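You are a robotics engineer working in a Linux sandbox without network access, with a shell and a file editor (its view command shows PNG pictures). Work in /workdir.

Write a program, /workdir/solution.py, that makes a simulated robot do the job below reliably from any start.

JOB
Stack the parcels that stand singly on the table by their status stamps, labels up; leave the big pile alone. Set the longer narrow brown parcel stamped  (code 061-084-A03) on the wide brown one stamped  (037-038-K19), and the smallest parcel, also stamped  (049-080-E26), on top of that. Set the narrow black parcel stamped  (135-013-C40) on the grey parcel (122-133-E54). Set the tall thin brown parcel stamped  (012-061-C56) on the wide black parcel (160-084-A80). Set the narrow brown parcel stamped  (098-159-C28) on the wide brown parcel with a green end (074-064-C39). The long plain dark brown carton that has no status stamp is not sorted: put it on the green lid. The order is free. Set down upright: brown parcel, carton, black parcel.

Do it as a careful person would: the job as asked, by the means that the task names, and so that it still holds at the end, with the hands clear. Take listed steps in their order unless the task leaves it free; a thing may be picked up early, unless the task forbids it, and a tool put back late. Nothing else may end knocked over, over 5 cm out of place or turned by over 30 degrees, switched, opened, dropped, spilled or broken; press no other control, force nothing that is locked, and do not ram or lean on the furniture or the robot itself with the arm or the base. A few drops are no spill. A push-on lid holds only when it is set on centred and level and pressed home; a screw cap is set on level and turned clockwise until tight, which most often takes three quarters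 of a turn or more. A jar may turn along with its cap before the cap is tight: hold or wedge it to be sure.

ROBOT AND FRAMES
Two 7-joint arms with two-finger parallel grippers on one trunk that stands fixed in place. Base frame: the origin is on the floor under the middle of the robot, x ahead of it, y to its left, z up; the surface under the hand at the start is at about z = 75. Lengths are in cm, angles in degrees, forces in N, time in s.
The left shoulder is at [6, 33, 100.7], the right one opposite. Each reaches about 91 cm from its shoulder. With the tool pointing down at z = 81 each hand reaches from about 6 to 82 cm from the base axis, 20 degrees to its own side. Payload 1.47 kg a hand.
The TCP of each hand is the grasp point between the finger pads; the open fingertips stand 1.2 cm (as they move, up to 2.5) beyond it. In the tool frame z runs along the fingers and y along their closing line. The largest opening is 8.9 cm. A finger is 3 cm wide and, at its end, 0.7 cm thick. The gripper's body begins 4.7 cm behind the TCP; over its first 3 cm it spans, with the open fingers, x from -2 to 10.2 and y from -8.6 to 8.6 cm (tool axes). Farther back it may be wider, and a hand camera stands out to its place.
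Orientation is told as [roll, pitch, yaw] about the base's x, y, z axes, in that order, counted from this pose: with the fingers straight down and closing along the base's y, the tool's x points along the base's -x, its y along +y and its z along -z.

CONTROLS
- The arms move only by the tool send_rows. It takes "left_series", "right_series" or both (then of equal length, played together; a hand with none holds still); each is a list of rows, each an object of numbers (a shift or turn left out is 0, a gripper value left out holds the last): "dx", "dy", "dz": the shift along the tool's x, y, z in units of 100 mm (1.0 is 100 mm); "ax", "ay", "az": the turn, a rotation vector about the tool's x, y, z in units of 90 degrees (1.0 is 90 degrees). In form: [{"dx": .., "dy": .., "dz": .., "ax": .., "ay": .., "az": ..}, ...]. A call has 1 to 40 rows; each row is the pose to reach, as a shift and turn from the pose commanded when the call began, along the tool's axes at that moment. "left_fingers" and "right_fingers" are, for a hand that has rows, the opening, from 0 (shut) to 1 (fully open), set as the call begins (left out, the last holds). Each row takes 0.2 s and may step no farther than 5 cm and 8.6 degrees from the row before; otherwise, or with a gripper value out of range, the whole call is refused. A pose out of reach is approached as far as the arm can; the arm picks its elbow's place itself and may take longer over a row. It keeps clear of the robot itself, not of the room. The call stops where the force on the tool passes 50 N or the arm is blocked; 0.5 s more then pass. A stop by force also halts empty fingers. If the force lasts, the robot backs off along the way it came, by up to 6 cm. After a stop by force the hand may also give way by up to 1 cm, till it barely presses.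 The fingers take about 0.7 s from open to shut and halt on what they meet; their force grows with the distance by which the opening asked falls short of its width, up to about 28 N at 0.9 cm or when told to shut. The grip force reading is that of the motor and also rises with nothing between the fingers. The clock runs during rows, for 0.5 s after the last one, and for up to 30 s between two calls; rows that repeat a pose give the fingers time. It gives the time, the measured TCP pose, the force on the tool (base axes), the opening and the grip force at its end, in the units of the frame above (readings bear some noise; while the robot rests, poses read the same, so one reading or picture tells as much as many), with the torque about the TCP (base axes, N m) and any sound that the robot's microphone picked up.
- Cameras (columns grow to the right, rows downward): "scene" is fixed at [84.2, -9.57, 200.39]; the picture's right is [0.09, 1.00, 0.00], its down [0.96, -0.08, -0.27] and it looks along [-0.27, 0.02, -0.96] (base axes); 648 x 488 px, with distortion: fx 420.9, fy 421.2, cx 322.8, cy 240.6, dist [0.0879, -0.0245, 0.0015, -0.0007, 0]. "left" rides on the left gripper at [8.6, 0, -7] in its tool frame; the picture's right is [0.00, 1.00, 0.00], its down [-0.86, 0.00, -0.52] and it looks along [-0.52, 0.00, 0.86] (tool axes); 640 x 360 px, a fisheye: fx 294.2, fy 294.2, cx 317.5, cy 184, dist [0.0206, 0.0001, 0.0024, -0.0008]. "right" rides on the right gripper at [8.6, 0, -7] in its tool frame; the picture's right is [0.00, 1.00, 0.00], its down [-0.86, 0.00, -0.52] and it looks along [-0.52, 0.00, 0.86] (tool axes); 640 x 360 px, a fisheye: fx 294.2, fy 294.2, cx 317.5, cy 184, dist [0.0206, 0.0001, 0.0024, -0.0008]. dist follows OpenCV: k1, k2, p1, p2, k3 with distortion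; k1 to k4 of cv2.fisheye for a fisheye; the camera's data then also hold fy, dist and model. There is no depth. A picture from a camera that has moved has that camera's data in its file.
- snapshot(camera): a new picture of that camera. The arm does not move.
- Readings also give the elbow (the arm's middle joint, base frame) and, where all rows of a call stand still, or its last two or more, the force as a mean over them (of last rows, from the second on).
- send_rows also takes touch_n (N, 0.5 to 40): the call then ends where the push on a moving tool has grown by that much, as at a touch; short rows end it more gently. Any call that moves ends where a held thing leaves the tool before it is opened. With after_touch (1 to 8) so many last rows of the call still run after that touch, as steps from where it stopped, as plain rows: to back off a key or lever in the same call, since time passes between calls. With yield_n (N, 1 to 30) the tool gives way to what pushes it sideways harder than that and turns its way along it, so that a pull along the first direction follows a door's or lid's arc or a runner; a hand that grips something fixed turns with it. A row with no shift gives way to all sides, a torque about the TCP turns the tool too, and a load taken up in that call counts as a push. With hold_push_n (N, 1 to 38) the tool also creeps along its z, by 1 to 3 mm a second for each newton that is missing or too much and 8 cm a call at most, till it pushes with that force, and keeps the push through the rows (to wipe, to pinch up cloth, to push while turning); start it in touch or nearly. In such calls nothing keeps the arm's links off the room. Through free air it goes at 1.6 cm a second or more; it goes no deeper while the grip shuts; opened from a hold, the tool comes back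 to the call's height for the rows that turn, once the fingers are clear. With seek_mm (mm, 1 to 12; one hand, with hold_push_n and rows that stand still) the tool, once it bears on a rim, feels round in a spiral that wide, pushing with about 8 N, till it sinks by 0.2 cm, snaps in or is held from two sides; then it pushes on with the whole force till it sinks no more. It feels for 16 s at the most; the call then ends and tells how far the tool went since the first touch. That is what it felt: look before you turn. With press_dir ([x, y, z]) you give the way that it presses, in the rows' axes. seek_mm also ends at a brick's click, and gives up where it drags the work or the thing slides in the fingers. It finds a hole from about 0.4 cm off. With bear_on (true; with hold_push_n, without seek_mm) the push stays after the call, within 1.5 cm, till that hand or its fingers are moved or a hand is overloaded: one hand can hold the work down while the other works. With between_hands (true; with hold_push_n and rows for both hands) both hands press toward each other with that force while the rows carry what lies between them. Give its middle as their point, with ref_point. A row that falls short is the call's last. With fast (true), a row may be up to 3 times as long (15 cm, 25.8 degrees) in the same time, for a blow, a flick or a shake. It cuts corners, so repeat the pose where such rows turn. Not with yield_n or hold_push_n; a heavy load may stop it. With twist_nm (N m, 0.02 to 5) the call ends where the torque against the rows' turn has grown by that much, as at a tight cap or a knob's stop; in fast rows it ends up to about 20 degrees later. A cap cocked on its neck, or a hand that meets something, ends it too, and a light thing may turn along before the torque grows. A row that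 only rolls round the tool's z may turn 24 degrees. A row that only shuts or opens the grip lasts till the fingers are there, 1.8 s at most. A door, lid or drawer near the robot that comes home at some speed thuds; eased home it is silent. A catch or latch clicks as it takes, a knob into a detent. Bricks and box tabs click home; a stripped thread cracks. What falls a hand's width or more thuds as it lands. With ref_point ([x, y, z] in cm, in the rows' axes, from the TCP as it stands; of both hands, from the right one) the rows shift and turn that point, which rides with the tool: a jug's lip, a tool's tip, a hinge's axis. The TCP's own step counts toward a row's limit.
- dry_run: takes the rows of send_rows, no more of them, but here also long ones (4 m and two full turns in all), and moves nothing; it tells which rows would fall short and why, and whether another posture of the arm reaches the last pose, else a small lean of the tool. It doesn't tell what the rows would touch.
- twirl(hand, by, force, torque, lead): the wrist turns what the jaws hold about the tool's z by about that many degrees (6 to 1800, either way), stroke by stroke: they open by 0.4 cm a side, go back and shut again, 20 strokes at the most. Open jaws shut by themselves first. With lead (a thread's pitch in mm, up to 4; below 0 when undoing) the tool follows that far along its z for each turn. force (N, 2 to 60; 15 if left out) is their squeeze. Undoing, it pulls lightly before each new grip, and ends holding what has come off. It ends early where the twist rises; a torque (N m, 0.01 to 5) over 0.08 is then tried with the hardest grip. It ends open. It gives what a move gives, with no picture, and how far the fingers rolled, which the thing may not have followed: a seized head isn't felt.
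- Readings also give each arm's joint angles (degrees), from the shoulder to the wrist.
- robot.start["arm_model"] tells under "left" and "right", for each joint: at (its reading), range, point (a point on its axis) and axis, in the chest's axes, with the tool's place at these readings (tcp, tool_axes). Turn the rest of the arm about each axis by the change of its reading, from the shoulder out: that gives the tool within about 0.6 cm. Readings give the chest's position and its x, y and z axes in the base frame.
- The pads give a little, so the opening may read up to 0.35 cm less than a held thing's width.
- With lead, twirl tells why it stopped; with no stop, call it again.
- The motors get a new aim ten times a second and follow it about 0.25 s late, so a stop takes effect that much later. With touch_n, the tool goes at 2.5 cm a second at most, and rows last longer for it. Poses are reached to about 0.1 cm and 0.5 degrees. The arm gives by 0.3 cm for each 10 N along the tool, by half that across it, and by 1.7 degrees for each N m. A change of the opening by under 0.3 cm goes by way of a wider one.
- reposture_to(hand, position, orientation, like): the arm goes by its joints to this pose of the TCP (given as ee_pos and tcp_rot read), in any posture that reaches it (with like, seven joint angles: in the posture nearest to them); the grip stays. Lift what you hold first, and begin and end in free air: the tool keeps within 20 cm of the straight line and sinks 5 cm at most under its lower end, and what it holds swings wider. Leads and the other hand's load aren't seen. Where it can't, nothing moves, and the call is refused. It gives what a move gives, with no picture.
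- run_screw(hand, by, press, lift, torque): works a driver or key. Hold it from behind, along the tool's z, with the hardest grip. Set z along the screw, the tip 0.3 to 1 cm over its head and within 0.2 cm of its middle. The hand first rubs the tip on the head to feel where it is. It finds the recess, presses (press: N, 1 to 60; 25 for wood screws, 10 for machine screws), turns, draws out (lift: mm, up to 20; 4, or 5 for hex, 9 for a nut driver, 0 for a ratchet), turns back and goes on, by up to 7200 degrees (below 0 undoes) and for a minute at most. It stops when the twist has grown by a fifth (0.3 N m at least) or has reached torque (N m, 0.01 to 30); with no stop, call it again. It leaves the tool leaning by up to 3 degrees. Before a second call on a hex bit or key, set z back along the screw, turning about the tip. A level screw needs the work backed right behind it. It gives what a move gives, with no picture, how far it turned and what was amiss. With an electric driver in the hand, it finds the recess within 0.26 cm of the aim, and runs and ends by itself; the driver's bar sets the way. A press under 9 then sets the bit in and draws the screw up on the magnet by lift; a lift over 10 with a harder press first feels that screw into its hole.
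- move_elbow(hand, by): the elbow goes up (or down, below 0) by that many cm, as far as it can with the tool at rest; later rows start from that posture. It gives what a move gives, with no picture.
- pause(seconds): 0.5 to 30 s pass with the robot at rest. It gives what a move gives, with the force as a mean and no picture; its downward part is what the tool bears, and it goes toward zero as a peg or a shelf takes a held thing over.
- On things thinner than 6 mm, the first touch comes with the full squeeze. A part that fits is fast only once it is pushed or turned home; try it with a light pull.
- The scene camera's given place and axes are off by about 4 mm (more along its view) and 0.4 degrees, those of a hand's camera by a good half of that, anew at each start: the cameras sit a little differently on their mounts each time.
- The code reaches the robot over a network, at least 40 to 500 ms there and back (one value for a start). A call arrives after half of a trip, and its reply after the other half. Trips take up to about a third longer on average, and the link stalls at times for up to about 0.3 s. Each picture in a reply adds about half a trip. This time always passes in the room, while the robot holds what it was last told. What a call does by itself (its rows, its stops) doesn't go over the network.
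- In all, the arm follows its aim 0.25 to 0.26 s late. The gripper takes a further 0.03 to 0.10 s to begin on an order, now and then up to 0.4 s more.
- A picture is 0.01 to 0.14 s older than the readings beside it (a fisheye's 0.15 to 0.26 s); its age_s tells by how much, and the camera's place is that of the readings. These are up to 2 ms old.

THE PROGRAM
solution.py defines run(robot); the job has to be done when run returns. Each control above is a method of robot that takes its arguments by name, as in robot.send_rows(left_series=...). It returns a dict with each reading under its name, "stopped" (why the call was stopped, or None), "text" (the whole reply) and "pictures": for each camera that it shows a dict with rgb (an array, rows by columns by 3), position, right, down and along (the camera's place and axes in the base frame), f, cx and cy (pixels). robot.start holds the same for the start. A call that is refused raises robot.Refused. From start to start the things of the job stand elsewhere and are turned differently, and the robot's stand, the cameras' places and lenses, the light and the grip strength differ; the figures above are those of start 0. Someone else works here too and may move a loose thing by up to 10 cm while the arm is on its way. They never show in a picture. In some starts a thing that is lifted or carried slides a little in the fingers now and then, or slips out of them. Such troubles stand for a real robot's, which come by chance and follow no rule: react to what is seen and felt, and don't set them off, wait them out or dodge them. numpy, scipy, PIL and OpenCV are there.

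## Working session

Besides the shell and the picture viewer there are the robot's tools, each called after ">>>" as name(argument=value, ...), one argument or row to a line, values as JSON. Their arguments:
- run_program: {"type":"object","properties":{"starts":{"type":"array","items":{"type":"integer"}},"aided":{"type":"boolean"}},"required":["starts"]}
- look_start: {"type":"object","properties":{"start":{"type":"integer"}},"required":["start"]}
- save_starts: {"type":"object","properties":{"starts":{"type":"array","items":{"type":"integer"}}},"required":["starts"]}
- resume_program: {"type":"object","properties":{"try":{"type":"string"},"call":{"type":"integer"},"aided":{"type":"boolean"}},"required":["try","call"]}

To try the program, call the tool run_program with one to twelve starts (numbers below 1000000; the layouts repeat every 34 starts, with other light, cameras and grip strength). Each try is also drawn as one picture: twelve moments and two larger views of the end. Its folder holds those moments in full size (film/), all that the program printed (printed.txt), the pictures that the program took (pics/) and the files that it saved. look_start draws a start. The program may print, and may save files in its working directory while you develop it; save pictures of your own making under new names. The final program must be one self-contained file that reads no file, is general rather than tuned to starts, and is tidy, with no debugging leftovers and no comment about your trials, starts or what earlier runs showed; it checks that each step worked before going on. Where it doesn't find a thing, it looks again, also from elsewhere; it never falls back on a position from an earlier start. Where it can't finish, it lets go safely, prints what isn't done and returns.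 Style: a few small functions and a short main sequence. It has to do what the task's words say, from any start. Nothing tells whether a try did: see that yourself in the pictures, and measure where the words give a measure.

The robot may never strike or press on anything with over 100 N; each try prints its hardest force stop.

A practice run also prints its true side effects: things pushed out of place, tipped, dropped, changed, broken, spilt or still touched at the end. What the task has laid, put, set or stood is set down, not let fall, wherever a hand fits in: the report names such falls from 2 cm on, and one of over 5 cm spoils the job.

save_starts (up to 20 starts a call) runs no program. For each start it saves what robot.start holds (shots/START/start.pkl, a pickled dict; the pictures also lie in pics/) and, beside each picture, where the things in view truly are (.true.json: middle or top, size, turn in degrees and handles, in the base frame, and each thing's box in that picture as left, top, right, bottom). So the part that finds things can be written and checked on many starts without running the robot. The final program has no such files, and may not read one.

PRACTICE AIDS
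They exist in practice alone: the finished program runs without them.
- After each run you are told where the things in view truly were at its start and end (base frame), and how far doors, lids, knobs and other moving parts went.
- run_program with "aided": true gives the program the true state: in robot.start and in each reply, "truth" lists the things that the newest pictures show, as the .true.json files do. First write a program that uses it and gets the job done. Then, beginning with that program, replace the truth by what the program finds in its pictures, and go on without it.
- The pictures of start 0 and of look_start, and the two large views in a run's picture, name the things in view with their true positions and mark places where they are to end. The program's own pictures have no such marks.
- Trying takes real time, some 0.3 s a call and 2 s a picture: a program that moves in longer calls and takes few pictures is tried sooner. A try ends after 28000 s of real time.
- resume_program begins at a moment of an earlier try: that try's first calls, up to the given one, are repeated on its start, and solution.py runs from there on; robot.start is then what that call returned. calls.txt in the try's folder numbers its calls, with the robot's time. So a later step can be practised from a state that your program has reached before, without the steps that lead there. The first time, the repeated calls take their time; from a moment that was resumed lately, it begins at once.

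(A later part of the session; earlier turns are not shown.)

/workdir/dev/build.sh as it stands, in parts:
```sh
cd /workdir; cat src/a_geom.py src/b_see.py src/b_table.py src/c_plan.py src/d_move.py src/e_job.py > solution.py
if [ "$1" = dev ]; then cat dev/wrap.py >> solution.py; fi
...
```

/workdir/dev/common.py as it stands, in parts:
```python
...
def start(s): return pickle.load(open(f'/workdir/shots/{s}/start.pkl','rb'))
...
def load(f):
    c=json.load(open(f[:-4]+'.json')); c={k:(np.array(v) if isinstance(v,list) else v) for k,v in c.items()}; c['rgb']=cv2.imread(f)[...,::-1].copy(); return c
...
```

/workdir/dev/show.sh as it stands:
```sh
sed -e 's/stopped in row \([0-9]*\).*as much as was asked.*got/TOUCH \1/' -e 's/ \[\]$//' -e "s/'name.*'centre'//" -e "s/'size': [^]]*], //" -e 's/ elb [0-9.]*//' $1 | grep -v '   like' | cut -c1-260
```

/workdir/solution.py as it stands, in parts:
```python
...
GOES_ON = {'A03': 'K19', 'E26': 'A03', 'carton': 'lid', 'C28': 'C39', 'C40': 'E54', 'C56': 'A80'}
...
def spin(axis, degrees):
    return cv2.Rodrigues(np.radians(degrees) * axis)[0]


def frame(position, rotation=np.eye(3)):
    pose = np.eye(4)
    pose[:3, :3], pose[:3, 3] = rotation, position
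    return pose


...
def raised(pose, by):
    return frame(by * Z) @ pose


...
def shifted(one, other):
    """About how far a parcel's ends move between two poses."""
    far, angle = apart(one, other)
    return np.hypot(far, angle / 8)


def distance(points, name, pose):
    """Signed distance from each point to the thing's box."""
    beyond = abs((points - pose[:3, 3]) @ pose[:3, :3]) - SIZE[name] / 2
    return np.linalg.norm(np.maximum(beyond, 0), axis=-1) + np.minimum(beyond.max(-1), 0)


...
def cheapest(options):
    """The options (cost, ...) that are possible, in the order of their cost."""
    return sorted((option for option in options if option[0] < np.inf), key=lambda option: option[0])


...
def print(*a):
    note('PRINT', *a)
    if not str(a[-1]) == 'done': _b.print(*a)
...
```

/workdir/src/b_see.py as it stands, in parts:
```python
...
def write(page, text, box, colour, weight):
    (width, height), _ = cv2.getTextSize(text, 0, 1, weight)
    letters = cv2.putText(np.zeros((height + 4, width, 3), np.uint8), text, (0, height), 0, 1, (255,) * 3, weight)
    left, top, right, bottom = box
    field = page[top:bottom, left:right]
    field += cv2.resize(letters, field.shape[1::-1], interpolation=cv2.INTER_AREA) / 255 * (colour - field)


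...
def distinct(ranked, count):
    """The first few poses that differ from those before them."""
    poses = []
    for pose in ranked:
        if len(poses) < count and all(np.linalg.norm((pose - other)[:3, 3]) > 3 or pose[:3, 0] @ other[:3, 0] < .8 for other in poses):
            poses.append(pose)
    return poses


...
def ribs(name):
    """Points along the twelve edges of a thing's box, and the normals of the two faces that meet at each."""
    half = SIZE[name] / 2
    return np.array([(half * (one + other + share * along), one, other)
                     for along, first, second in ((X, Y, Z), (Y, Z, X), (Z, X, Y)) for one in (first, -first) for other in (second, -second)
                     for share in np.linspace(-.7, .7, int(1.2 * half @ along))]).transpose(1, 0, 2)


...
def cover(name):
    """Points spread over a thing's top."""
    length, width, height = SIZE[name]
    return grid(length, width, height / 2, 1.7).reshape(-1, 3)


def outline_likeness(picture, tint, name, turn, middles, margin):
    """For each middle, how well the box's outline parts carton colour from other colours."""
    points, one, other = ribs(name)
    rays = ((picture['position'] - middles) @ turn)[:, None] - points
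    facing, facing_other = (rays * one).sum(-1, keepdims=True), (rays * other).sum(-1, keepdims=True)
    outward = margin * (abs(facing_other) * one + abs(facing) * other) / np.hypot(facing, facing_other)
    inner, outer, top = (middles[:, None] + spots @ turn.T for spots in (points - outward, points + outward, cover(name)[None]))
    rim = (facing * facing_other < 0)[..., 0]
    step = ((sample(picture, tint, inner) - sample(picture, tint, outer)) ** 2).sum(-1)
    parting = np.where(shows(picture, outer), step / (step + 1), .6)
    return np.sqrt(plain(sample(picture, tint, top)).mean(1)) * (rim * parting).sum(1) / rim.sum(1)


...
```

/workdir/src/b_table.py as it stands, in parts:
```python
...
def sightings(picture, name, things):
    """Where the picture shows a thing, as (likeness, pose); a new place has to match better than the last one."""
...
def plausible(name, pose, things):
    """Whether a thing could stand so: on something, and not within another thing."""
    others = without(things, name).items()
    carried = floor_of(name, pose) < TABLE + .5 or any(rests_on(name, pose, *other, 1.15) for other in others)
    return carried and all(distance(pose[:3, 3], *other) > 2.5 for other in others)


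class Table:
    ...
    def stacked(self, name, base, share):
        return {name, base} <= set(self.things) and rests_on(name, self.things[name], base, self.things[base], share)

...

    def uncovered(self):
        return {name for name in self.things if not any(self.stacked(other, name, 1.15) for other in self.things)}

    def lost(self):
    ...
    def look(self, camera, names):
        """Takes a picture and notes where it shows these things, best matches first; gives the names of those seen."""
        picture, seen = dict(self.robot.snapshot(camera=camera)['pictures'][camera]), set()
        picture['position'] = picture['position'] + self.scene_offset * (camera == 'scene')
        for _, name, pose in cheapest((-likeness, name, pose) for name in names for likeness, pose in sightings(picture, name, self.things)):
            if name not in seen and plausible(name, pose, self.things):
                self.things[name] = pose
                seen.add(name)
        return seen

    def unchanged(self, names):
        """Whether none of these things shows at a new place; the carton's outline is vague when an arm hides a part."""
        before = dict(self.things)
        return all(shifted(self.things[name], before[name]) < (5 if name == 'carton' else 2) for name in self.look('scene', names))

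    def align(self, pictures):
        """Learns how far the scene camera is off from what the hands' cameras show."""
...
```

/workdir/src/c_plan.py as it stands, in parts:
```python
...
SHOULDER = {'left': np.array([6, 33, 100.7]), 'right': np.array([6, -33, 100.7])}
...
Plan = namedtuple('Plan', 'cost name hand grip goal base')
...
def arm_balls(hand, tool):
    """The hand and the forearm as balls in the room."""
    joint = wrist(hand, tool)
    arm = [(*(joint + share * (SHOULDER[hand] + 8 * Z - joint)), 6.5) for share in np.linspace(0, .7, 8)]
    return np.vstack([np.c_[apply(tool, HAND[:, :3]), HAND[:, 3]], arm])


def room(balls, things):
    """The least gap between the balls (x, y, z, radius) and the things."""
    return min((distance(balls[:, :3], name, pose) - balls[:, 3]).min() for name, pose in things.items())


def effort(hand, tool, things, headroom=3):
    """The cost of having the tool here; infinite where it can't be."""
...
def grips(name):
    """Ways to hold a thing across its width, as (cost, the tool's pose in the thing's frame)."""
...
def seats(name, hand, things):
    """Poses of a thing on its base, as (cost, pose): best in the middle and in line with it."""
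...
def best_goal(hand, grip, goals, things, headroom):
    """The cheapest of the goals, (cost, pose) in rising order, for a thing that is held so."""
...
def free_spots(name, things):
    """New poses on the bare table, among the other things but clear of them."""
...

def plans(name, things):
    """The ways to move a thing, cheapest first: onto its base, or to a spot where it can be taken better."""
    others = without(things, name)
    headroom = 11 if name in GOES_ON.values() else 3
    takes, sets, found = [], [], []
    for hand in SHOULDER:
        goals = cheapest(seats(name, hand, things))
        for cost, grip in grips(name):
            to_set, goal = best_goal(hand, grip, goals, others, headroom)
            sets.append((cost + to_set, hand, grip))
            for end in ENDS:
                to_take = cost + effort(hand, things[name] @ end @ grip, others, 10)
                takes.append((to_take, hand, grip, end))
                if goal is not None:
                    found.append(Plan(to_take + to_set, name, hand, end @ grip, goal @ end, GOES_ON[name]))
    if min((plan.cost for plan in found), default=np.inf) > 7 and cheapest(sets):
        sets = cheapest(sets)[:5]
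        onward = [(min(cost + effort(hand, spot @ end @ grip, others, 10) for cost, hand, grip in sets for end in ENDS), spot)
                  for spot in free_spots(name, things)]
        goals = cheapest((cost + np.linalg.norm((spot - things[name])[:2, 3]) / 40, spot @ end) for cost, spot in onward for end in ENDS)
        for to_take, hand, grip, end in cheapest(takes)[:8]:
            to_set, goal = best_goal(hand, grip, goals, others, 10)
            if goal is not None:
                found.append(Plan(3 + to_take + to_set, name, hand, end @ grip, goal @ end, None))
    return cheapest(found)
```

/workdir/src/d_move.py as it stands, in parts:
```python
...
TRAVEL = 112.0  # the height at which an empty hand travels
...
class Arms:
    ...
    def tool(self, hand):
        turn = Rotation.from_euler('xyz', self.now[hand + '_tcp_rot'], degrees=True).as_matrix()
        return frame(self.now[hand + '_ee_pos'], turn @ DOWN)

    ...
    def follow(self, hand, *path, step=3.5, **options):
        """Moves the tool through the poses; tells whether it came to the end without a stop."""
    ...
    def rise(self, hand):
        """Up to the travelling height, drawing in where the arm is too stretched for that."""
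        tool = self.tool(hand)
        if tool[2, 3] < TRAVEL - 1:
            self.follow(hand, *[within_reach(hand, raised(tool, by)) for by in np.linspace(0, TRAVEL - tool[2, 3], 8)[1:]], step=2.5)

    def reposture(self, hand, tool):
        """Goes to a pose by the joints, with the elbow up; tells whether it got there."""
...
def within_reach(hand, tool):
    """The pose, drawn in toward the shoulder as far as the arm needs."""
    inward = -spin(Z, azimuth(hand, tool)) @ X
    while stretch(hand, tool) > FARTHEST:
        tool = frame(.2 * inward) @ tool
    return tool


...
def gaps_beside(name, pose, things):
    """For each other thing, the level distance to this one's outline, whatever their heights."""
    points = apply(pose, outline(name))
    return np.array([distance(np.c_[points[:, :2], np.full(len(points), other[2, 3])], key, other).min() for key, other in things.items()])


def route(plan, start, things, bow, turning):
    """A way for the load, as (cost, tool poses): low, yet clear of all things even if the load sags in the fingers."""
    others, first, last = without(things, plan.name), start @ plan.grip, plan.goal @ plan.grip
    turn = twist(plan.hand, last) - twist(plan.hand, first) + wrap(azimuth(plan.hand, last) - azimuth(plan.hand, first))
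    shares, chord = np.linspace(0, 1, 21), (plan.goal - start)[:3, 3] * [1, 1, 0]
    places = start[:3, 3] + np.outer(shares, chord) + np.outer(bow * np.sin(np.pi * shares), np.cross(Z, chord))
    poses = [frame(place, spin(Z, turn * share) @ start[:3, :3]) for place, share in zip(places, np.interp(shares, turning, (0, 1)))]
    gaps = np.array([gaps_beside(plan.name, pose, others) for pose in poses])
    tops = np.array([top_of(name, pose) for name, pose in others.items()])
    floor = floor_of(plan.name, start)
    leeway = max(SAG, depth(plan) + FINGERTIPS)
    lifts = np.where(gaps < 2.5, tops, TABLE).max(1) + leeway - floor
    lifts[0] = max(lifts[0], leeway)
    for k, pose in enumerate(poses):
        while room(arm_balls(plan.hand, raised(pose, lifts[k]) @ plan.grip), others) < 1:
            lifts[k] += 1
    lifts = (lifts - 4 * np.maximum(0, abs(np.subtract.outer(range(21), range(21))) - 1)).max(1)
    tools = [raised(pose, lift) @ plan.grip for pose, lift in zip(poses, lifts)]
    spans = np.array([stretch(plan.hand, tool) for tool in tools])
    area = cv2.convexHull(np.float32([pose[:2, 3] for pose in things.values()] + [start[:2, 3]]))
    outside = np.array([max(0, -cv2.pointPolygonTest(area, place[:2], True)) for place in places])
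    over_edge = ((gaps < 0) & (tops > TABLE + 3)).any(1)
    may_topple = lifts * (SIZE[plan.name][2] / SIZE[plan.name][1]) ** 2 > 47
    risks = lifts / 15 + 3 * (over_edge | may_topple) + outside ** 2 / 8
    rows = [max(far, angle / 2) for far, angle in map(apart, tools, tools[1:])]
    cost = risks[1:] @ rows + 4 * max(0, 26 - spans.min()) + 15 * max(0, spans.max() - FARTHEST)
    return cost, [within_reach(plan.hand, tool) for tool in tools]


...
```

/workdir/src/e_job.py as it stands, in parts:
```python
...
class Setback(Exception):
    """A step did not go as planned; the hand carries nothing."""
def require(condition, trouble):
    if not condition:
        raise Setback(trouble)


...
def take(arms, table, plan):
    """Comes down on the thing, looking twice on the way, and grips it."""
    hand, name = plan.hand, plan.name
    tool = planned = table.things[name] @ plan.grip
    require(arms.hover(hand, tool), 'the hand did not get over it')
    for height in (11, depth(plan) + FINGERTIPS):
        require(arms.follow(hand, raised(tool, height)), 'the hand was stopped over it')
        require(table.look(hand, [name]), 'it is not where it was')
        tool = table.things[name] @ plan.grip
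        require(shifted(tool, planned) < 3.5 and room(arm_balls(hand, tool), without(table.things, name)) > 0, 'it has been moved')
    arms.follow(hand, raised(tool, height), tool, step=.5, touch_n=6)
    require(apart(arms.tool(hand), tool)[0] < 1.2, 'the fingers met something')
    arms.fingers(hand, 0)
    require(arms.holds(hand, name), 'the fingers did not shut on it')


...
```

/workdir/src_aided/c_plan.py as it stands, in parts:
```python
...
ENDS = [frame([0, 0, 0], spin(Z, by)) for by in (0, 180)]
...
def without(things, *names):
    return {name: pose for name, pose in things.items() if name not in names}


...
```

>>> run_program(
  starts=[150,151,152],
  aided=true,
)

```text
start 150: the program ran to its end; ended at 604 s after 277 calls; force stops 0; side effects: none; picture: runs/017_start150/film.png
truly, at the start (base frame, cm): parcel middle [57.8, 3.8, 78.7], turned -150.0 degrees; parcel middle [84.5, 16.0, 79.0], turned -96.0 degrees; parcel middle [32.4, 31.1, 79.0], turned -58.0 degrees; small carton middle [27.9, -38.0, 78.7], turned -179.0 degrees; storage bin lid middle [91.2, -31.3, 75.8], turned -40.0 degrees; parcel middle [34.9, -3.5, 79.5], turned -165.0 degrees; parcel middle [57.1, -16.3, 79.8], turned 9.0 degrees; parcel middle [35.1, 11.6, 82.2], turned -73.0 degrees; parcel middle [62.8, 23.3, 80.0], turned -159.0 degrees; parcel middle [36.4, 50.0, 78.7], turned 88.0 degrees; parcel middle [60.0, 38.7, 79.4], turned 0.0 degrees
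truly, at the end (base frame, cm): parcel middle [84.6, 16.2, 86.7], turned 147.0 degrees; parcel middle [84.5, 16.0, 79.0], turned -96.0 degrees; parcel middle [83.2, 17.9, 94.5], turned 147.0 degrees; small carton middle [92.0, -31.1, 80.4], turned -178.0 degrees; storage bin lid middle [91.2, -31.3, 75.8], turned -40.0 degrees; parcel middle [57.4, -16.4, 89.2], turned -169.0 degrees; parcel middle [57.1, -16.5, 79.8], turned 10.0 degrees; parcel middle [63.2, 23.6, 92.2], turned 21.0 degrees; parcel middle [62.8, 23.3, 80.0], turned -159.0 degrees; parcel middle [60.4, 39.1, 87.6], turned 0.0 degrees; parcel middle [60.0, 38.7, 79.4], turned 0.0 degrees
A03: test: set it down once more
E26: test: set it down once more
carton: it has been moved
carton: test: set it down once more
C28: test: set it down once more
C40: it slipped
C40: test: set it down once more
C56: test: set it down once more

start 151: the program ran to its end; ended at 555 s after 261 calls; force stops 0; side effects: none; picture: runs/017_start151/film.png
truly, at the start (base frame, cm): parcel middle [58.3, -3.3, 78.7], turned -128.0 degrees; parcel middle [89.4, 15.3, 79.0], turned 131.0 degrees; parcel middle [37.0, 25.8, 79.0], turned 0.0 degrees; small carton middle [45.7, -44.8, 78.7], turned -129.0 degrees; storage bin lid middle [91.3, -19.4, 75.8], turned 101.0 degrees; parcel middle [41.9, -13.6, 79.5], turned 96.0 degrees; parcel middle [55.4, -23.9, 79.8], turned -106.0 degrees; parcel middle [44.5, 12.9, 82.2], turned 85.0 degrees; parcel middle [66.2, 18.5, 80.0], turned -131.0 degrees; parcel middle [41.9, 40.8, 78.7], turned 9.0 degrees; parcel middle [60.0, 37.8, 79.4], turned 0.0 degrees
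truly, at the end (base frame, cm): parcel middle [89.5, 15.3, 86.7], turned 158.0 degrees; parcel middle [89.4, 15.3, 79.0], turned 131.0 degrees; parcel middle [93.6, 14.0, 94.5], turned -21.0 degrees; small carton middle [88.5, -19.7, 80.4], turned -169.0 degrees; storage bin lid middle [91.3, -19.4, 75.8], turned 101.0 degrees; parcel middle [55.4, -23.6, 89.2], turned 74.0 degrees; parcel middle [55.4, -23.9, 79.8], turned -106.0 degrees; parcel middle [66.2, 18.5, 92.2], turned -132.0 degrees; parcel middle [66.2, 18.5, 80.0], turned -131.0 degrees; parcel middle [60.0, 38.0, 87.6], turned 0.0 degrees; parcel middle [60.0, 37.8, 79.4], turned 0.0 degrees
A03: it is not where it was
A03: test: set it down once more
E26: test: set it down once more
carton: test: set it down once more
C28: test: set it down once more
C40: test: set it down once more
C56: test: set it down once more
A03 on K19: NOT DONE
E26 on A03: NOT DONE

start 152: the program ran to its end; ended at 481 s after 232 calls; force stops 0; side effects: none; picture: runs/017_start152/film.png
truly, at the start (base frame, cm): parcel middle [49.1, -10.6, 78.7], turned -71.0 degrees; parcel middle [83.6, 4.0, 79.0], turned -119.0 degrees; parcel middle [43.6, 19.1, 79.0], turned -164.0 degrees; small carton middle [33.5, -34.5, 78.7], turned 41.0 degrees; storage bin lid middle [87.4, -23.4, 75.8], turned -90.0 degrees; parcel middle [29.0, -15.9, 79.5], turned -41.0 degrees; parcel middle [53.0, -33.0, 79.8], turned -153.0 degrees; parcel middle [31.4, 1.9, 82.2], turned -90.0 degrees; parcel middle [63.7, 7.4, 80.0], turned -2.0 degrees; parcel middle [40.0, 36.3, 78.7], turned 66.0 degrees; parcel middle [63.5, 27.5, 79.4], turned -138.0 degrees
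truly, at the end (base frame, cm): parcel middle [83.0, 4.2, 86.7], turned -21.0 degrees; parcel middle [83.6, 4.0, 79.0], turned -119.0 degrees; parcel middle [82.6, 4.3, 94.5], turned 158.0 degrees; small carton middle [87.6, -23.3, 80.4], turned -179.0 degrees; storage bin lid middle [87.4, -23.4, 75.8], turned -90.0 degrees; parcel middle [52.6, -33.1, 89.2], turned 28.0 degrees; parcel middle [53.0, -33.0, 79.8], turned -153.0 degrees; parcel middle [63.3, 7.1, 92.2], turned -2.0 degrees; parcel middle [63.7, 7.4, 80.0], turned -2.0 degrees; parcel middle [63.4, 27.3, 87.6], turned 42.0 degrees; parcel middle [63.5, 27.5, 79.4], turned -138.0 degrees
A03: test: set it down once more
E26: test: set it down once more
carton: test: set it down once more
C28: test: set it down once more
C40: test: set it down once more
C56: test: set it down once more
```

```bash
cd /workdir; bash dev/show.sh runs/017_start151/log.txt | sed -e 's/ F \[[^]]*\]//' | cut -c1-220 | awk '/PLAN E26/{c++} c>=1' | head -90
```

```text
PLAN E26 None right cost 8.2 lean 12 [0.  0.  0.6] from [37.1 25.9 79. ] to [60. -5. 79.]
swing t131 r [35.9, 22.88, 112.09] err 0.14 0.3 gap 8.85 q [70, 36, -7, 43, -7, 96, 63] 
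follow t134 r [36.91, 25.92, 90.33] err 0.35 0.2 gap 8.85 q [70, 38, -6, 75, -8, 62, 69] 
  look right 0.1s E26:89/0.1
follow t135 r [36.92, 25.89, 86.74] err 0.15 0.2 gap 8.85 q [70, 40, -6, 78, -9, 57, 70] 
  look right 0.1s E26:86/0.1
follow t140 r [37.11, 25.85, 79.67] err 0.18 0.4 gap 8.85 q [71, 46, -8, 81, -7, 49, 70] 
fingers t142 r [37.11, 25.9, 79.7] err 0.00 0.0 gap 6.97 q [70, 46, -7, 81, -7, 49, 70] 
  look scene 1.1s A03:94/0.1 A80:93/0.2 C28:89/0.2 C39:89/0.2 C40:87/0.1 C56:92/0.1 E54:92/0.1 carton:68/0.2 lid:97/0.1
follow t147 r [36.83, 25.91, 101.04] err 0.15 0.2 gap 6.97 q [70, 37, -7, 60, -7, 78, 66] 
follow t150 r [49.49, 8.79, 101.04] err 0.17 0.1 gap 6.97 q [56, 18, -10, 89, -6, 64, 48] 
  look scene 0.0s
follow t153 r [60.07, -4.9, 89.15] err 0.13 0.1 gap 6.93 q [43, 24, -16, 102, 1, 44, 28] 
follow t165 r [60.01, -4.85, 79.76] err 2.66 0.4 gap 6.93 q [41, 33, -13, 105, 3, 32, 28] TOUCH 19
fingers t166 r [60.02, -4.92, 79.73] err 0.00 0.0 gap 8.89 q [41, 33, -14, 105, 3, 32, 28] 
follow t170 r [59.64, -4.93, 112.05] err 0.38 0.1 gap 8.89 q [40, 20, -14, 70, -1, 80, 27] 
swing t173 r [17.41, -57.46, 115.67] err 0.03 0.1 gap 8.89 q [-66, -37, 1, 118, 1, 99, -1] 
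  look scene 0.8s A03:94/0.1 A80:93/0.2 C28:90/0.2 C39:88/0.2 C40:90/0.1 C56:94/0.1 E26:95/0.1 E54:92/0.1 carton:76/0.2 lid:97/0.1
PLAN E26 A03 left cost 3.9 lean 40 [-1.5  0.   2.3] from [59.8 -4.8 79. ] to [89.5 15.2 94.5]
swing t178 l [58.26, -4.82, 111.99] err 0.04 0.2 gap 8.84 q [57, 11, -16, 93, -31, 50, 57] 
follow t180 l [58.22, -4.86, 92.31] err 0.09 0.3 gap 8.84 q [60, 22, -22, 110, -44, 25, 77] 
  look left 0.1s E26:91/0.1
follow t182 l [58.45, -4.76, 86.59] err 0.08 0.4 gap 8.84 q [61, 29, -25, 110, -49, 19, 85] 
  look left 0.1s E26:81/0.1
follow t185 l [58.28, -4.84, 81.4] err 0.12 0.3 gap 8.84 q [63, 36, -28, 109, -52, 13, 92] 
fingers t187 l [58.3, -4.86, 81.43] err 0.00 0.0 gap 6.79 q [63, 36, -28, 109, -52, 13, 92] 
  look scene 0.9s A03:94/0.1 A80:93/0.2 C28:91/0.2 C39:89/0.2 C40:70/0.2 C56:91/0.1 E54:91/0.1 carton:75/0.2 lid:97/0.1
follow t190 l [58.32, -4.81, 86.62] err 0.18 0.3 gap 6.79 q [61, 29, -25, 110, -48, 19, 85] 
follow t193 l [81.92, -0.86, 90.87] err 0.18 0.3 gap 6.79 q [16, 57, 14, 59, -23, 26, 15] 
  look scene 0.0s A03:94/0.1
follow t196 l [87.82, 15.75, 102.43] err 0.37 0.5 gap 6.79 q [2, 58, 23, 38, -13, 46, -9] 
follow t204 l [87.93, 15.75, 96.93] err 2.63 0.1 gap 6.79 q [0, 58, 22, 49, -14, 36, -8] TOUCH 11
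PRINT E26: test: set it down once more
fingers t206 l [87.9, 15.71, 96.93] err 0.00 0.0 gap 8.87 q [0, 57, 22, 50, -14, 36, -8] 
follow t209 l [84.31, 16.44, 111.96] err 0.19 0.1 gap 8.87 q [1, 47, 23, 43, -11, 53, -8] 
swing t211 l [17.39, 57.48, 115.74] err 0.05 0.3 gap 8.87 q [-67, -37, 1, 118, 1, 99, -1] 
  look scene 5.5s A03:85(MOVED 4.2)/4.3!ERR A80:93/0.2 C28:90/0.2 C39:89/0.2 C40:90/0.1 C56:94/0.1 E26:94/0.1 E54:92/0.1 carton:76/0.1 lid:97/0.1
PLAN E26 A03 left cost 6.2 lean 52 [-3.   0.   2.3] from [89.2 15.2 94.5] to [93.6 14.1 94.5]
swing t220 l [86.42, 16.38, 112.03] err 0.07 0.1 gap 8.87 q [8, 41, 4, 58, 14, 30, -21] 
follow t222 l [86.48, 16.32, 107.73] err 0.07 0.1 gap 8.87 q [7, 41, 6, 65, 15, 24, -24] 
  look left 0.1s E26:88/0.1
follow t224 l [86.52, 16.38, 102.16] err 0.09 0.3 gap 8.87 q [6, 43, 8, 70, 16, 16, -26] 
  look left 0.3s E26:77/0.1
follow t228 l [86.61, 16.36, 96.82] err 0.11 0.2 gap 8.87 q [5, 47, 11, 73, 17, 10, -29] 
fingers t230 l [86.63, 16.37, 96.86] err 0.00 0.0 gap 7.15 q [4, 47, 11, 73, 17, 10, -29] 
  look scene 1.2s A80:-- C28:78/0.3 C39:78/0.2 C40:89/0.1 C56:92/0.1 E54:92/0.1 carton:75/0.1 lid:97/0.1
follow t233 l [86.37, 16.6, 102.22] err 0.25 0.3 gap 7.08 q [6, 43, 8, 71, 16, 16, -26] 
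follow t234 l [86.62, 16.35, 102.25] err 0.13 0.2 gap 7.08 q [6, 44, 8, 70, 16, 16, -26] 
  look scene 0.2s A03:63(MOVED 1.6)/5.8!ERR
follow t236 l [90.72, 15.16, 102.35] err 0.11 0.4 gap 7.08 q [9, 58, 5, 46, 12, 26, -21] 
follow t244 l [90.76, 15.12, 96.92] err 2.62 0.5 gap 7.08 q [8, 59, 6, 51, 13, 19, -23] TOUCH 10
fingers t246 l [90.76, 15.12, 96.93] err 0.00 0.0 gap 8.88 q [8, 59, 6, 51, 13, 19, -23] 
follow t248 l [88.48, 15.58, 111.92] err 0.17 0.0 gap 8.88 q [9, 49, 3, 44, 11, 35, -17] 
swing t250 l [17.41, 57.47, 115.7] err 0.00 0.4 gap 8.88 q [-66, -37, 1, 118, 1, 99, -1] 
  look scene 0.8s A80:93/0.2 C28:90/0.2 C39:89/0.2 C40:90/0.1 C56:94/0.1 E26:94/0.1 E54:92/0.1 carton:76/0.2 lid:97/0.1
PLAN carton lid right cost 3.4 lean 33 [-1.5  0.   1.5] from [ 45.7 -44.7  78.8] to [ 88.2 -19.8  80.4]
swing t254 r [44.72, -45.88, 111.99] err 0.04 0.2 gap 8.89 q [-20, -19, -14, 117, 29, 80, -90] 
follow t256 r [44.68, -45.92, 91.45] err 0.18 0.1 gap 8.89 q [-17, -10, -16, 141, 40, 52, -110] 
  look right 0.1s carton:83/0.2
follow t258 r [44.65, -45.9, 85.97] err 0.22 0.3 gap 8.89 q [-16, -3, -16, 143, 48, 45, -118] 
  look right 0.1s carton:80/0.3
follow t262 r [44.81, -46.33, 80.37] err 0.25 0.3 gap 8.89 q [-16, 7, -15, 142, 59, 42, -130] 
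fingers t264 r [44.81, -46.32, 80.39] err 0.00 0.0 gap 6.83 q [-16, 7, -15, 142, 59, 42, -130] 
  look scene 0.6s A80:93/0.2 C28:90/0.2 C39:89/0.2 C40:90/0.1 C56:94/0.1 E26:94/0.1 E54:92/0.1 lid:97/0.1
follow t267 r [44.65, -46.13, 87.66] err 0.14 0.2 gap 6.83 q [-16, -5, -16, 143, 45, 47, -115] 
follow t271 r [68.01, -32.13, 91.79] err 0.20 0.4 gap 6.83 q [-4, 21, -2, 106, 44, 42, -87] 
  look scene 0.2s lid:96/0.2
follow t274 r [86.94, -20.33, 87.75] err 0.29 0.2 gap 6.83 q [20, 61, -22, 54, 30, 36, -16] 
follow t282 r [86.89, -20.12, 82.07] err 2.57 0.2 gap 6.83 q [20, 65, -20, 55, 30, 30, -17] TOUCH 12
PRINT carton: test: set it down once more
fingers t284 r [86.89, -20.11, 82.09] err 0.00 0.0 gap 8.88 q [20, 66, -20, 55, 30, 30, -16] 
follow t288 r [82.29, -20.89, 111.78] err 0.24 0.1 gap 8.88 q [19, 44, -24, 44, 21, 62, -9] 
swing t290 r [17.34, -57.39, 115.69] err 0.11 0.1 gap 8.88 q [-66, -37, 1, 118, 1, 99, -1] 
  look scene 2.7s A80:93/0.2 C28:90/0.2 C39:89/0.2 C40:90/0.1 C56:94/0.1 E26:94/0.1 E54:93/0.1 carton:79/0.2 lid:--
PLAN carton lid right cost 3.4 lean 33 [1.5 0.  1.5] from [ 88.4 -19.8  80.4] to [ 88.2 -19.8  80.4]
swing t297 r [82.19, -21.01, 112.16] err 0.25 0.3 gap 8.88 q [8, 42, 2, 45, -1, 60, -1] 
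follow t300 r [86.87, -19.85, 92.97] err 0.26 0.3 gap 8.88 q [8, 56, 2, 52, -1, 39, -2] 
  look right 0.1s carton:86/0.3
follow t301 r [86.82, -19.91, 87.72] err 0.17 0.3 gap 8.88 q [8, 59, 2, 56, -1, 33, -1] 
  look right 0.1s carton:81/0.3
follow t305 r [86.93, -20.28, 81.96] err 0.19 0.4 gap 8.88 q [8, 63, 2, 57, -1, 26, -1] 
fingers t307 r [86.94, -20.22, 82.05] err 0.00 0.0 gap 6.83 q [8, 63, 2, 57, -1, 26, -1] 
  look scene 0.3s A80:93/0.2 C28:90/0.2 C39:89/0.2 C40:89/0.1 C56:94/0.1 E26:94/0.1 E54:90/0.1
follow t310 r [86.7, -20.27, 87.75] err 0.20 0.1 gap 6.83 q [8, 58, 2, 57, -1, 32, -1] 
follow t311 r [86.94, -20.01, 87.71] err 0.19 0.1 gap 6.83 q [8, 59, 2, 56, -1, 33, -1] 
  look scene 1.3s lid:--
follow t313 r [86.71, -20.19, 87.77] err 0.12 0.2 gap 6.83 q [8, 58, 2, 57, -1, 32, -1] 
follow t321 r [86.75, -20.03, 82.09] err 2.59 0.6 gap 6.83 q [8, 63, 2, 58, -1, 26, -2] TOUCH 12
fingers t323 r [86.69, -20.13, 82.09] err 0.00 0.0 gap 8.9 q [8, 63, 2, 57, -1, 27, -2] 
follow t327 r [82.09, -20.77, 111.97] err 0.09 0.0 gap 8.9 q [8, 42, 2, 44, -1, 61, -2] 
```

View /workdir/runs/017_start151/film.png

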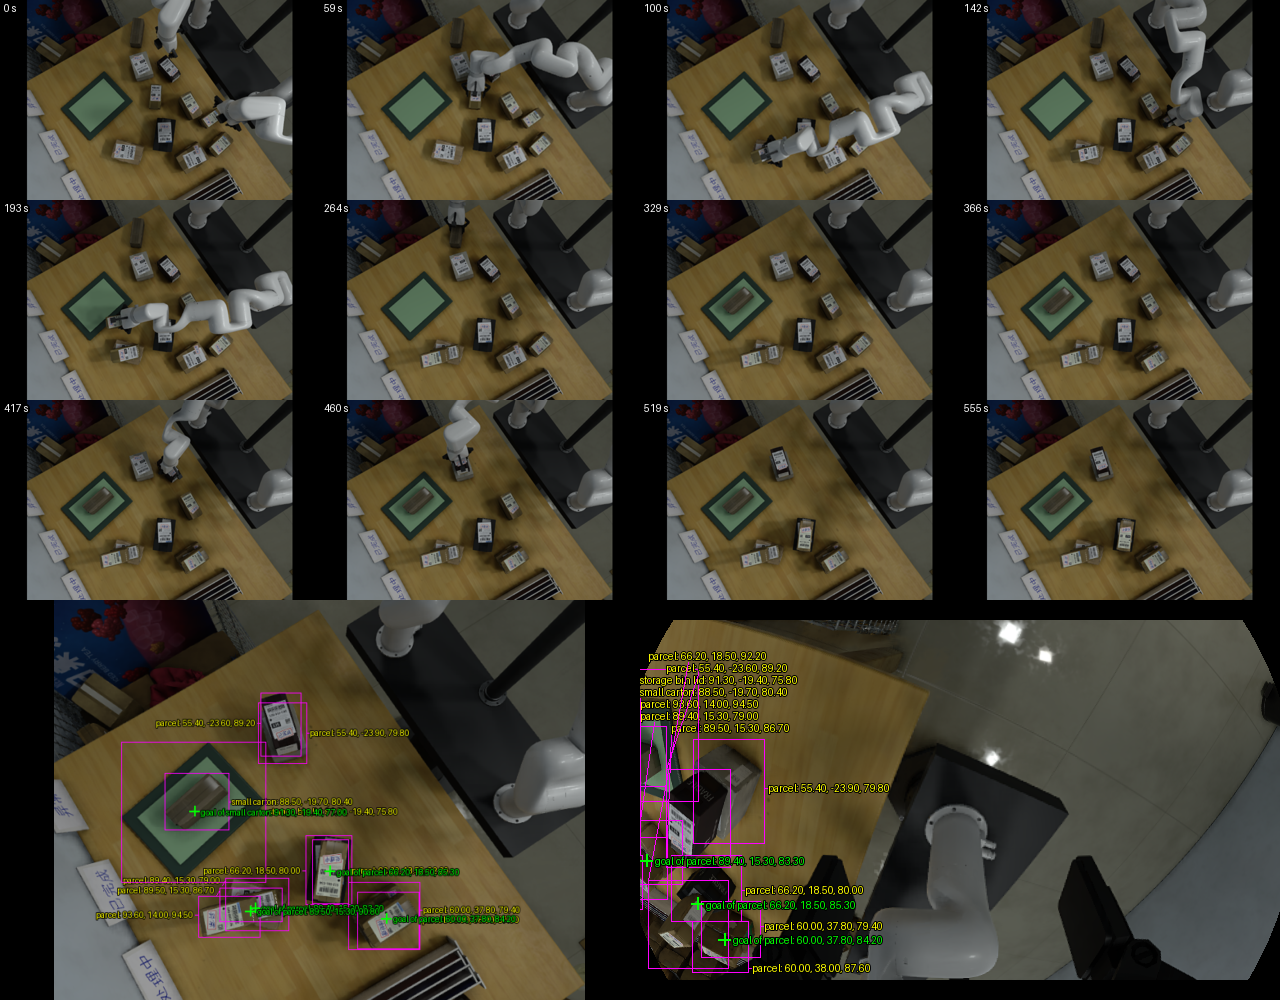

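```bash
cd /workdir; python - <<'E'
def edit(path, pairs):
    s=open(path).read()
    for old,new in pairs:
        assert s.count(old)==1,(path,old,s.count(old))
        s=s.replace(old,new)
    open(path,'w').write(s)

edit('src/b_table.py',[
("""    def uncovered(self):
        return {name for name in self.things if not any(self.stacked(other, name, 1.15) for other in self.things)}
""","""    def covered(self, name):
        return any(self.stacked(other, name, 1.15) for other in self.things)

    def uncovered(self):
        return {name for name in self.things if not self.covered(name)}
"""),
("""        for _, name, pose in cheapest((-likeness, name, pose) for name in names for likeness, pose in sightings(picture, name, self.things)):
            if name not in seen and plausible(name, pose, self.things):
""","""        found = [(-likeness, name, pose) for name in names for likeness, pose in sightings(picture, name, self.things)]
        for _, name, pose in cheapest(found):
            if name not in seen and not self.covered(name) and plausible(name, pose, self.things):
"""),
("""        before = dict(self.things)
        return all(shifted(self.things[name], before[name]) < (5 if name == 'carton' else 2) for name in self.look('scene', names))
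""","""        before = dict(self.things)
        seen = self.look('scene', names)
        return all(shifted(self.things[name], before[name]) < (5 if name == 'carton' else 2) for name in seen)
"""),
])
edit('src/b_see.py',[
("""        if len(poses) < count and all(np.linalg.norm((pose - other)[:3, 3]) > 3 or pose[:3, 0] @ other[:3, 0] < .8 for other in poses):
            poses.append(pose)
""","""        differs = (np.linalg.norm((pose - other)[:3, 3]) > 3 or pose[:3, 0] @ other[:3, 0] < .8 for other in poses)
        if len(poses) < count and all(differs):
            poses.append(pose)
"""),
("""                     for along, first, second in ((X, Y, Z), (Y, Z, X), (Z, X, Y)) for one in (first, -first) for other in (second, -second)
""","""                     for along, first, second in ((X, Y, Z), (Y, Z, X), (Z, X, Y))
                     for one in (first, -first) for other in (second, -second)
"""),
("""    inner, outer, top = (middles[:, None] + spots @ turn.T for spots in (points - outward, points + outward, cover(name)[None]))
""","""    inner, outer, top = (middles[:, None] + spots @ turn.T
                         for spots in (points - outward, points + outward, cover(name)[None]))
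"""),
])
s=open('src/c_plan.py').read()
i=s.index('def plans(name, things):')
s=s[:i]+'''def detours(name, things, takes, sets):
    """Ways to stand a thing on a free spot, from which one of the good grips for its base can take it."""
    others, goals = without(things, name), []
    for spot in free_spots(name, things):
        onward = min(cost + effort(hand, spot @ end @ grip, others, 10) for cost, hand, grip in sets for end in ENDS)
        goals += [(onward + np.linalg.norm((spot - things[name])[:2, 3]) / 40, spot @ end) for end in ENDS]
    for to_take, hand, grip, end in takes:
        to_set, goal = best_goal(hand, grip, cheapest(goals), others, 10)
        if goal is not None:
            yield Plan(3 + to_take + to_set, name, hand, end @ grip, goal @ end, None)


def plans(name, things):
    """The ways to move a thing, cheapest first: onto its base, or to a spot where it can be taken better."""
    others = without(things, name)
    headroom = 11 if name in GOES_ON.values() else 3
    takes, sets, found = [], [], []
    for hand in SHOULDER:
        goals = cheapest(seats(name, hand, things))
        for cost, grip in grips(name):
            to_set, goal = best_goal(hand, grip, goals, others, headroom)
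            sets.append((cost + to_set, hand, grip))
            for end in ENDS:
                to_take = cost + effort(hand, things[name] @ end @ grip, others, 10)
                takes.append((to_take, hand, grip, end))
                if goal is not None:
                    found.append(Plan(to_take + to_set, name, hand, end @ grip, goal @ end, GOES_ON[name]))
    if min((plan.cost for plan in found), default=np.inf) > 7 and cheapest(sets):
        found += detours(name, things, cheapest(takes)[:8], cheapest(sets)[:5])
    return cheapest(found)


'''
open('src/c_plan.py','w').write(s)
edit('src/d_move.py',[
("""        if tool[2, 3] < TRAVEL - 1:
            self.follow(hand, *[within_reach(hand, raised(tool, by)) for by in np.linspace(0, TRAVEL - tool[2, 3], 8)[1:]], step=2.5)
""","""        if tool[2, 3] < TRAVEL - 1:
            lifts = np.linspace(0, TRAVEL - tool[2, 3], 8)[1:]
            self.follow(hand, *[within_reach(hand, raised(tool, by)) for by in lifts], step=2.5)
"""),
("""    return np.array([distance(np.c_[points[:, :2], np.full(len(points), other[2, 3])], key, other).min() for key, other in things.items()])
""","""    return np.array([distance(points * [1, 1, 0] + other[2, 3] * Z, key, other).min() for key, other in things.items()])
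"""),
("""    poses = [frame(place, spin(Z, turn * share) @ start[:3, :3]) for place, share in zip(places, np.interp(shares, turning, (0, 1)))]
""","""    angles = np.interp(shares, turning, (0, turn))
    poses = [frame(place, spin(Z, angle) @ start[:3, :3]) for place, angle in zip(places, angles)]
"""),
])
edit('src/e_job.py',[
("""        require(shifted(tool, planned) < 3.5 and room(arm_balls(hand, tool), without(table.things, name)) > 0, 'it has been moved')
""","""        require(shifted(tool, planned) < 3.5, 'it is too far from the planned place')
        require(room(arm_balls(hand, tool), without(table.things, name)) > 0, 'there is no room for the hand')
"""),
])
E
export OMP_NUM_THREADS=1; python dev/plantest.py > /tmp/after2.txt 2>&1; diff /tmp/after.txt /tmp/after2.txt
python - <<'E'
import glob,json,numpy as np
bases=[(16.5,10.6,8),(15,11,9.7),(18.5,11,10),(16,11,8.9),(35.2,27.2,1.7)]
n=0
for f in sorted(glob.glob('/workdir/runs/*/truths.json')):
    first={}
    worst={}
    for shot in json.load(open(f)):
        for t in shot or []:
            for b in bases:
                if np.allclose(sorted(b[:2])+[b[2]],sorted(t['size'][:2])+[t['size'][2]],atol=.06):
                    c=np.array(t['centre']); first.setdefault(b,c); worst[b]=max(worst.get(b,0),np.linalg.norm(c-first[b]))
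    n+=1
    if worst and max(worst.values())>.8: print(f,{k:round(v,1) for k,v in worst.items() if v>.8})
print(n,'runs checked')
E
bash dev/build.sh dev; cat >> solution.py <<'E'

_carry, _again = carry, set()
def carry(arms, table, plan):
    _carry(arms, table, plan)
    if plan.base and plan.name not in _again:
        _again.add(plan.name); raise Setback('test: set it down once more')
E
```

```text
68c68
< 4.135110139846802
---
> 4.0090391635894775
/workdir/runs/007_start2/truths.json {(16.5, 10.6, 8): np.float64(2.1), (18.5, 11, 10): np.float64(9.4)}
/workdir/runs/007_start5/truths.json {(15, 11, 9.7): np.float64(7.4)}
95 runs checked
994 solution.py
```

>>> run_program(
  starts=[151,153,154,155],
  aided=true,
)

```text
start 151: the program ran to its end; ended at 556 s after 261 calls; force stops 0; side effects: none; picture: runs/018_start151/film.png
truly, at the start (base frame, cm): parcel middle [58.3, -3.3, 78.7], turned -128.0 degrees; parcel middle [89.4, 15.3, 79.0], turned 131.0 degrees; parcel middle [37.0, 25.8, 79.0], turned 0.0 degrees; small carton middle [45.7, -44.8, 78.7], turned -129.0 degrees; storage bin lid middle [91.3, -19.4, 75.8], turned 101.0 degrees; parcel middle [41.9, -13.6, 79.5], turned 96.0 degrees; parcel middle [55.4, -23.9, 79.8], turned -106.0 degrees; parcel middle [44.5, 12.9, 82.2], turned 85.0 degrees; parcel middle [66.2, 18.5, 80.0], turned -131.0 degrees; parcel middle [41.9, 40.8, 78.7], turned 9.0 degrees; parcel middle [60.0, 37.8, 79.4], turned 0.0 degrees
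truly, at the end (base frame, cm): parcel middle [89.4, 15.3, 86.7], turned 158.0 degrees; parcel middle [89.4, 15.3, 79.0], turned 131.0 degrees; parcel middle [89.3, 15.1, 94.5], turned -22.0 degrees; small carton middle [89.1, -19.6, 80.4], turned -170.0 degrees; storage bin lid middle [91.3, -19.4, 75.8], turned 101.0 degrees; parcel middle [55.4, -23.8, 89.2], turned 74.0 degrees; parcel middle [55.4, -23.9, 79.8], turned -106.0 degrees; parcel middle [66.1, 18.4, 92.2], turned -132.0 degrees; parcel middle [66.2, 18.5, 80.0], turned -131.0 degrees; parcel middle [59.9, 38.0, 87.6], turned 0.0 degrees; parcel middle [60.0, 37.8, 79.4], turned 0.0 degrees
A03: it is not where it was
A03: test: set it down once more
E26: test: set it down once more
carton: test: set it down once more
C28: test: set it down once more
C40: test: set it down once more
C56: test: set it down once more

start 153: the program ran to its end; ended at 545 s after 251 calls; force stops 1, the hardest at 50 N; side effects: none; picture: runs/018_start153/film.png
truly, at the start (base frame, cm): parcel middle [57.0, -18.6, 78.7], turned 0.0 degrees; parcel middle [79.0, -2.6, 79.0], turned -90.0 degrees; parcel middle [34.5, 11.7, 79.0], turned -8.0 degrees; small carton middle [27.8, -39.6, 78.7], turned -53.0 degrees; storage bin lid middle [90.3, -33.6, 75.8], turned 14.0 degrees; parcel middle [27.7, -22.9, 79.5], turned 171.0 degrees; parcel middle [55.9, -45.2, 79.8], turned -171.0 degrees; parcel middle [41.5, -7.0, 82.2], turned 61.0 degrees; parcel middle [60.0, 0.4, 80.0], turned 0.0 degrees; parcel middle [47.6, 25.6, 78.7], turned -119.0 degrees; parcel middle [65.9, 22.6, 79.4], turned 52.0 degrees
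truly, at the end (base frame, cm): parcel middle [78.3, -2.8, 86.7], turned 53.0 degrees; parcel middle [79.0, -2.6, 79.0], turned -90.0 degrees; parcel middle [77.4, -3.1, 94.5], turned 54.0 degrees; small carton middle [89.7, -33.7, 80.4], turned 179.0 degrees; storage bin lid middle [90.3, -33.6, 75.8], turned 14.0 degrees; parcel middle [54.9, -45.6, 89.2], turned -173.0 degrees; parcel middle [56.2, -45.8, 79.8], turned -172.0 degrees; parcel middle [59.3, 0.4, 92.2], turned -2.0 degrees; parcel middle [60.0, 0.4, 80.0], turned 0.0 degrees; parcel middle [65.5, 22.3, 87.6], turned -129.0 degrees; parcel middle [65.9, 22.6, 79.4], turned 52.0 degrees
A03: test: set it down once more
E26: test: set it down once more
carton: it had to be put back
carton: test: set it down once more
C28: test: set it down once more
C40: test: set it down once more
C56: test: set it down once more

start 154: the program ran to its end; ended at 622 s after 281 calls; force stops 0; side effects: none; picture: runs/018_start154/film.png
truly, at the start (base frame, cm): parcel middle [61.3, -10.6, 78.7], turned 148.0 degrees; parcel middle [84.3, 1.2, 79.0], turned -106.0 degrees; parcel middle [30.3, 9.9, 79.0], turned 17.0 degrees; small carton middle [36.6, -45.7, 78.7], turned 83.0 degrees; storage bin lid middle [94.1, -36.2, 75.8], turned 103.0 degrees; parcel middle [32.9, -15.0, 79.5], turned 44.0 degrees; parcel middle [60.0, -29.2, 79.8], turned -9.0 degrees; parcel middle [40.4, -1.0, 82.2], turned 0.0 degrees; parcel middle [63.4, 6.0, 80.0], turned 0.0 degrees; parcel middle [45.4, 32.2, 78.7], turned 77.0 degrees; parcel middle [64.0, 24.3, 79.4], turned 176.0 degrees
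truly, at the end (base frame, cm): parcel middle [84.7, 1.4, 86.7], turned -147.0 degrees; parcel middle [84.3, 1.2, 79.0], turned -106.0 degrees; parcel middle [85.1, 1.5, 94.5], turned 33.0 degrees; small carton middle [92.2, -35.9, 80.4], turned -167.0 degrees; storage bin lid middle [94.1, -36.2, 75.8], turned 103.0 degrees; parcel middle [60.7, -29.2, 89.2], turned -8.0 degrees; parcel middle [60.0, -29.2, 79.8], turned -9.0 degrees; parcel middle [63.3, 5.9, 92.2], turned 0.0 degrees; parcel middle [63.4, 6.0, 80.0], turned 0.0 degrees; parcel middle [64.2, 24.1, 87.6], turned -4.0 degrees; parcel middle [64.0, 24.3, 79.4], turned 176.0 degrees
A03: test: set it down once more
E26: test: set it down once more
E26: it slipped
carton: test: set it down once more
C28: test: set it down once more
C40: test: set it down once more
C56: it slipped
C56: test: set it down once more

start 155: the program ran to its end; ended at 577 s after 261 calls; force stops 0; side effects: none; picture: runs/018_start155/film.png
truly, at the start (base frame, cm): parcel middle [49.8, -9.4, 78.7], turned 108.0 degrees; parcel middle [86.0, 5.2, 79.0], turned 172.0 degrees; parcel middle [36.8, 16.8, 79.0], turned 30.0 degrees; small carton middle [27.1, -32.3, 78.7], turned 103.0 degrees; storage bin lid middle [89.7, -25.3, 75.8], turned -12.0 degrees; parcel middle [32.8, -14.0, 79.5], turned 174.0 degrees; parcel middle [56.8, -30.6, 79.8], turned 147.0 degrees; parcel middle [37.0, 3.6, 82.2], turned 0.0 degrees; parcel middle [60.2, 12.8, 80.0], turned -114.0 degrees; parcel middle [38.8, 40.8, 78.7], turned -129.0 degrees; parcel middle [61.0, 33.1, 79.4], turned 161.0 degrees
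truly, at the end (base frame, cm): parcel middle [85.7, 5.3, 86.7], turned -8.0 degrees; parcel middle [86.0, 5.2, 79.0], turned 172.0 degrees; parcel middle [85.6, 5.4, 94.5], turned 173.0 degrees; small carton middle [89.4, -25.4, 80.4], turned 26.0 degrees; storage bin lid middle [89.7, -25.3, 75.8], turned -12.0 degrees; parcel middle [56.6, -30.6, 89.2], turned 147.0 degrees; parcel middle [56.8, -30.6, 79.8], turned 147.0 degrees; parcel middle [59.9, 12.6, 92.2], turned 66.0 degrees; parcel middle [60.2, 12.8, 80.0], turned -114.0 degrees; parcel middle [60.5, 33.0, 87.6], turned 162.0 degrees; parcel middle [61.0, 33.1, 79.4], turned 161.0 degrees
A03: test: set it down once more
E26: test: set it down once more
carton: test: set it down once more
C28: it is too far from the planned place
C28: test: set it down once more
C40: test: set it down once more
C56: test: set it down once more
```

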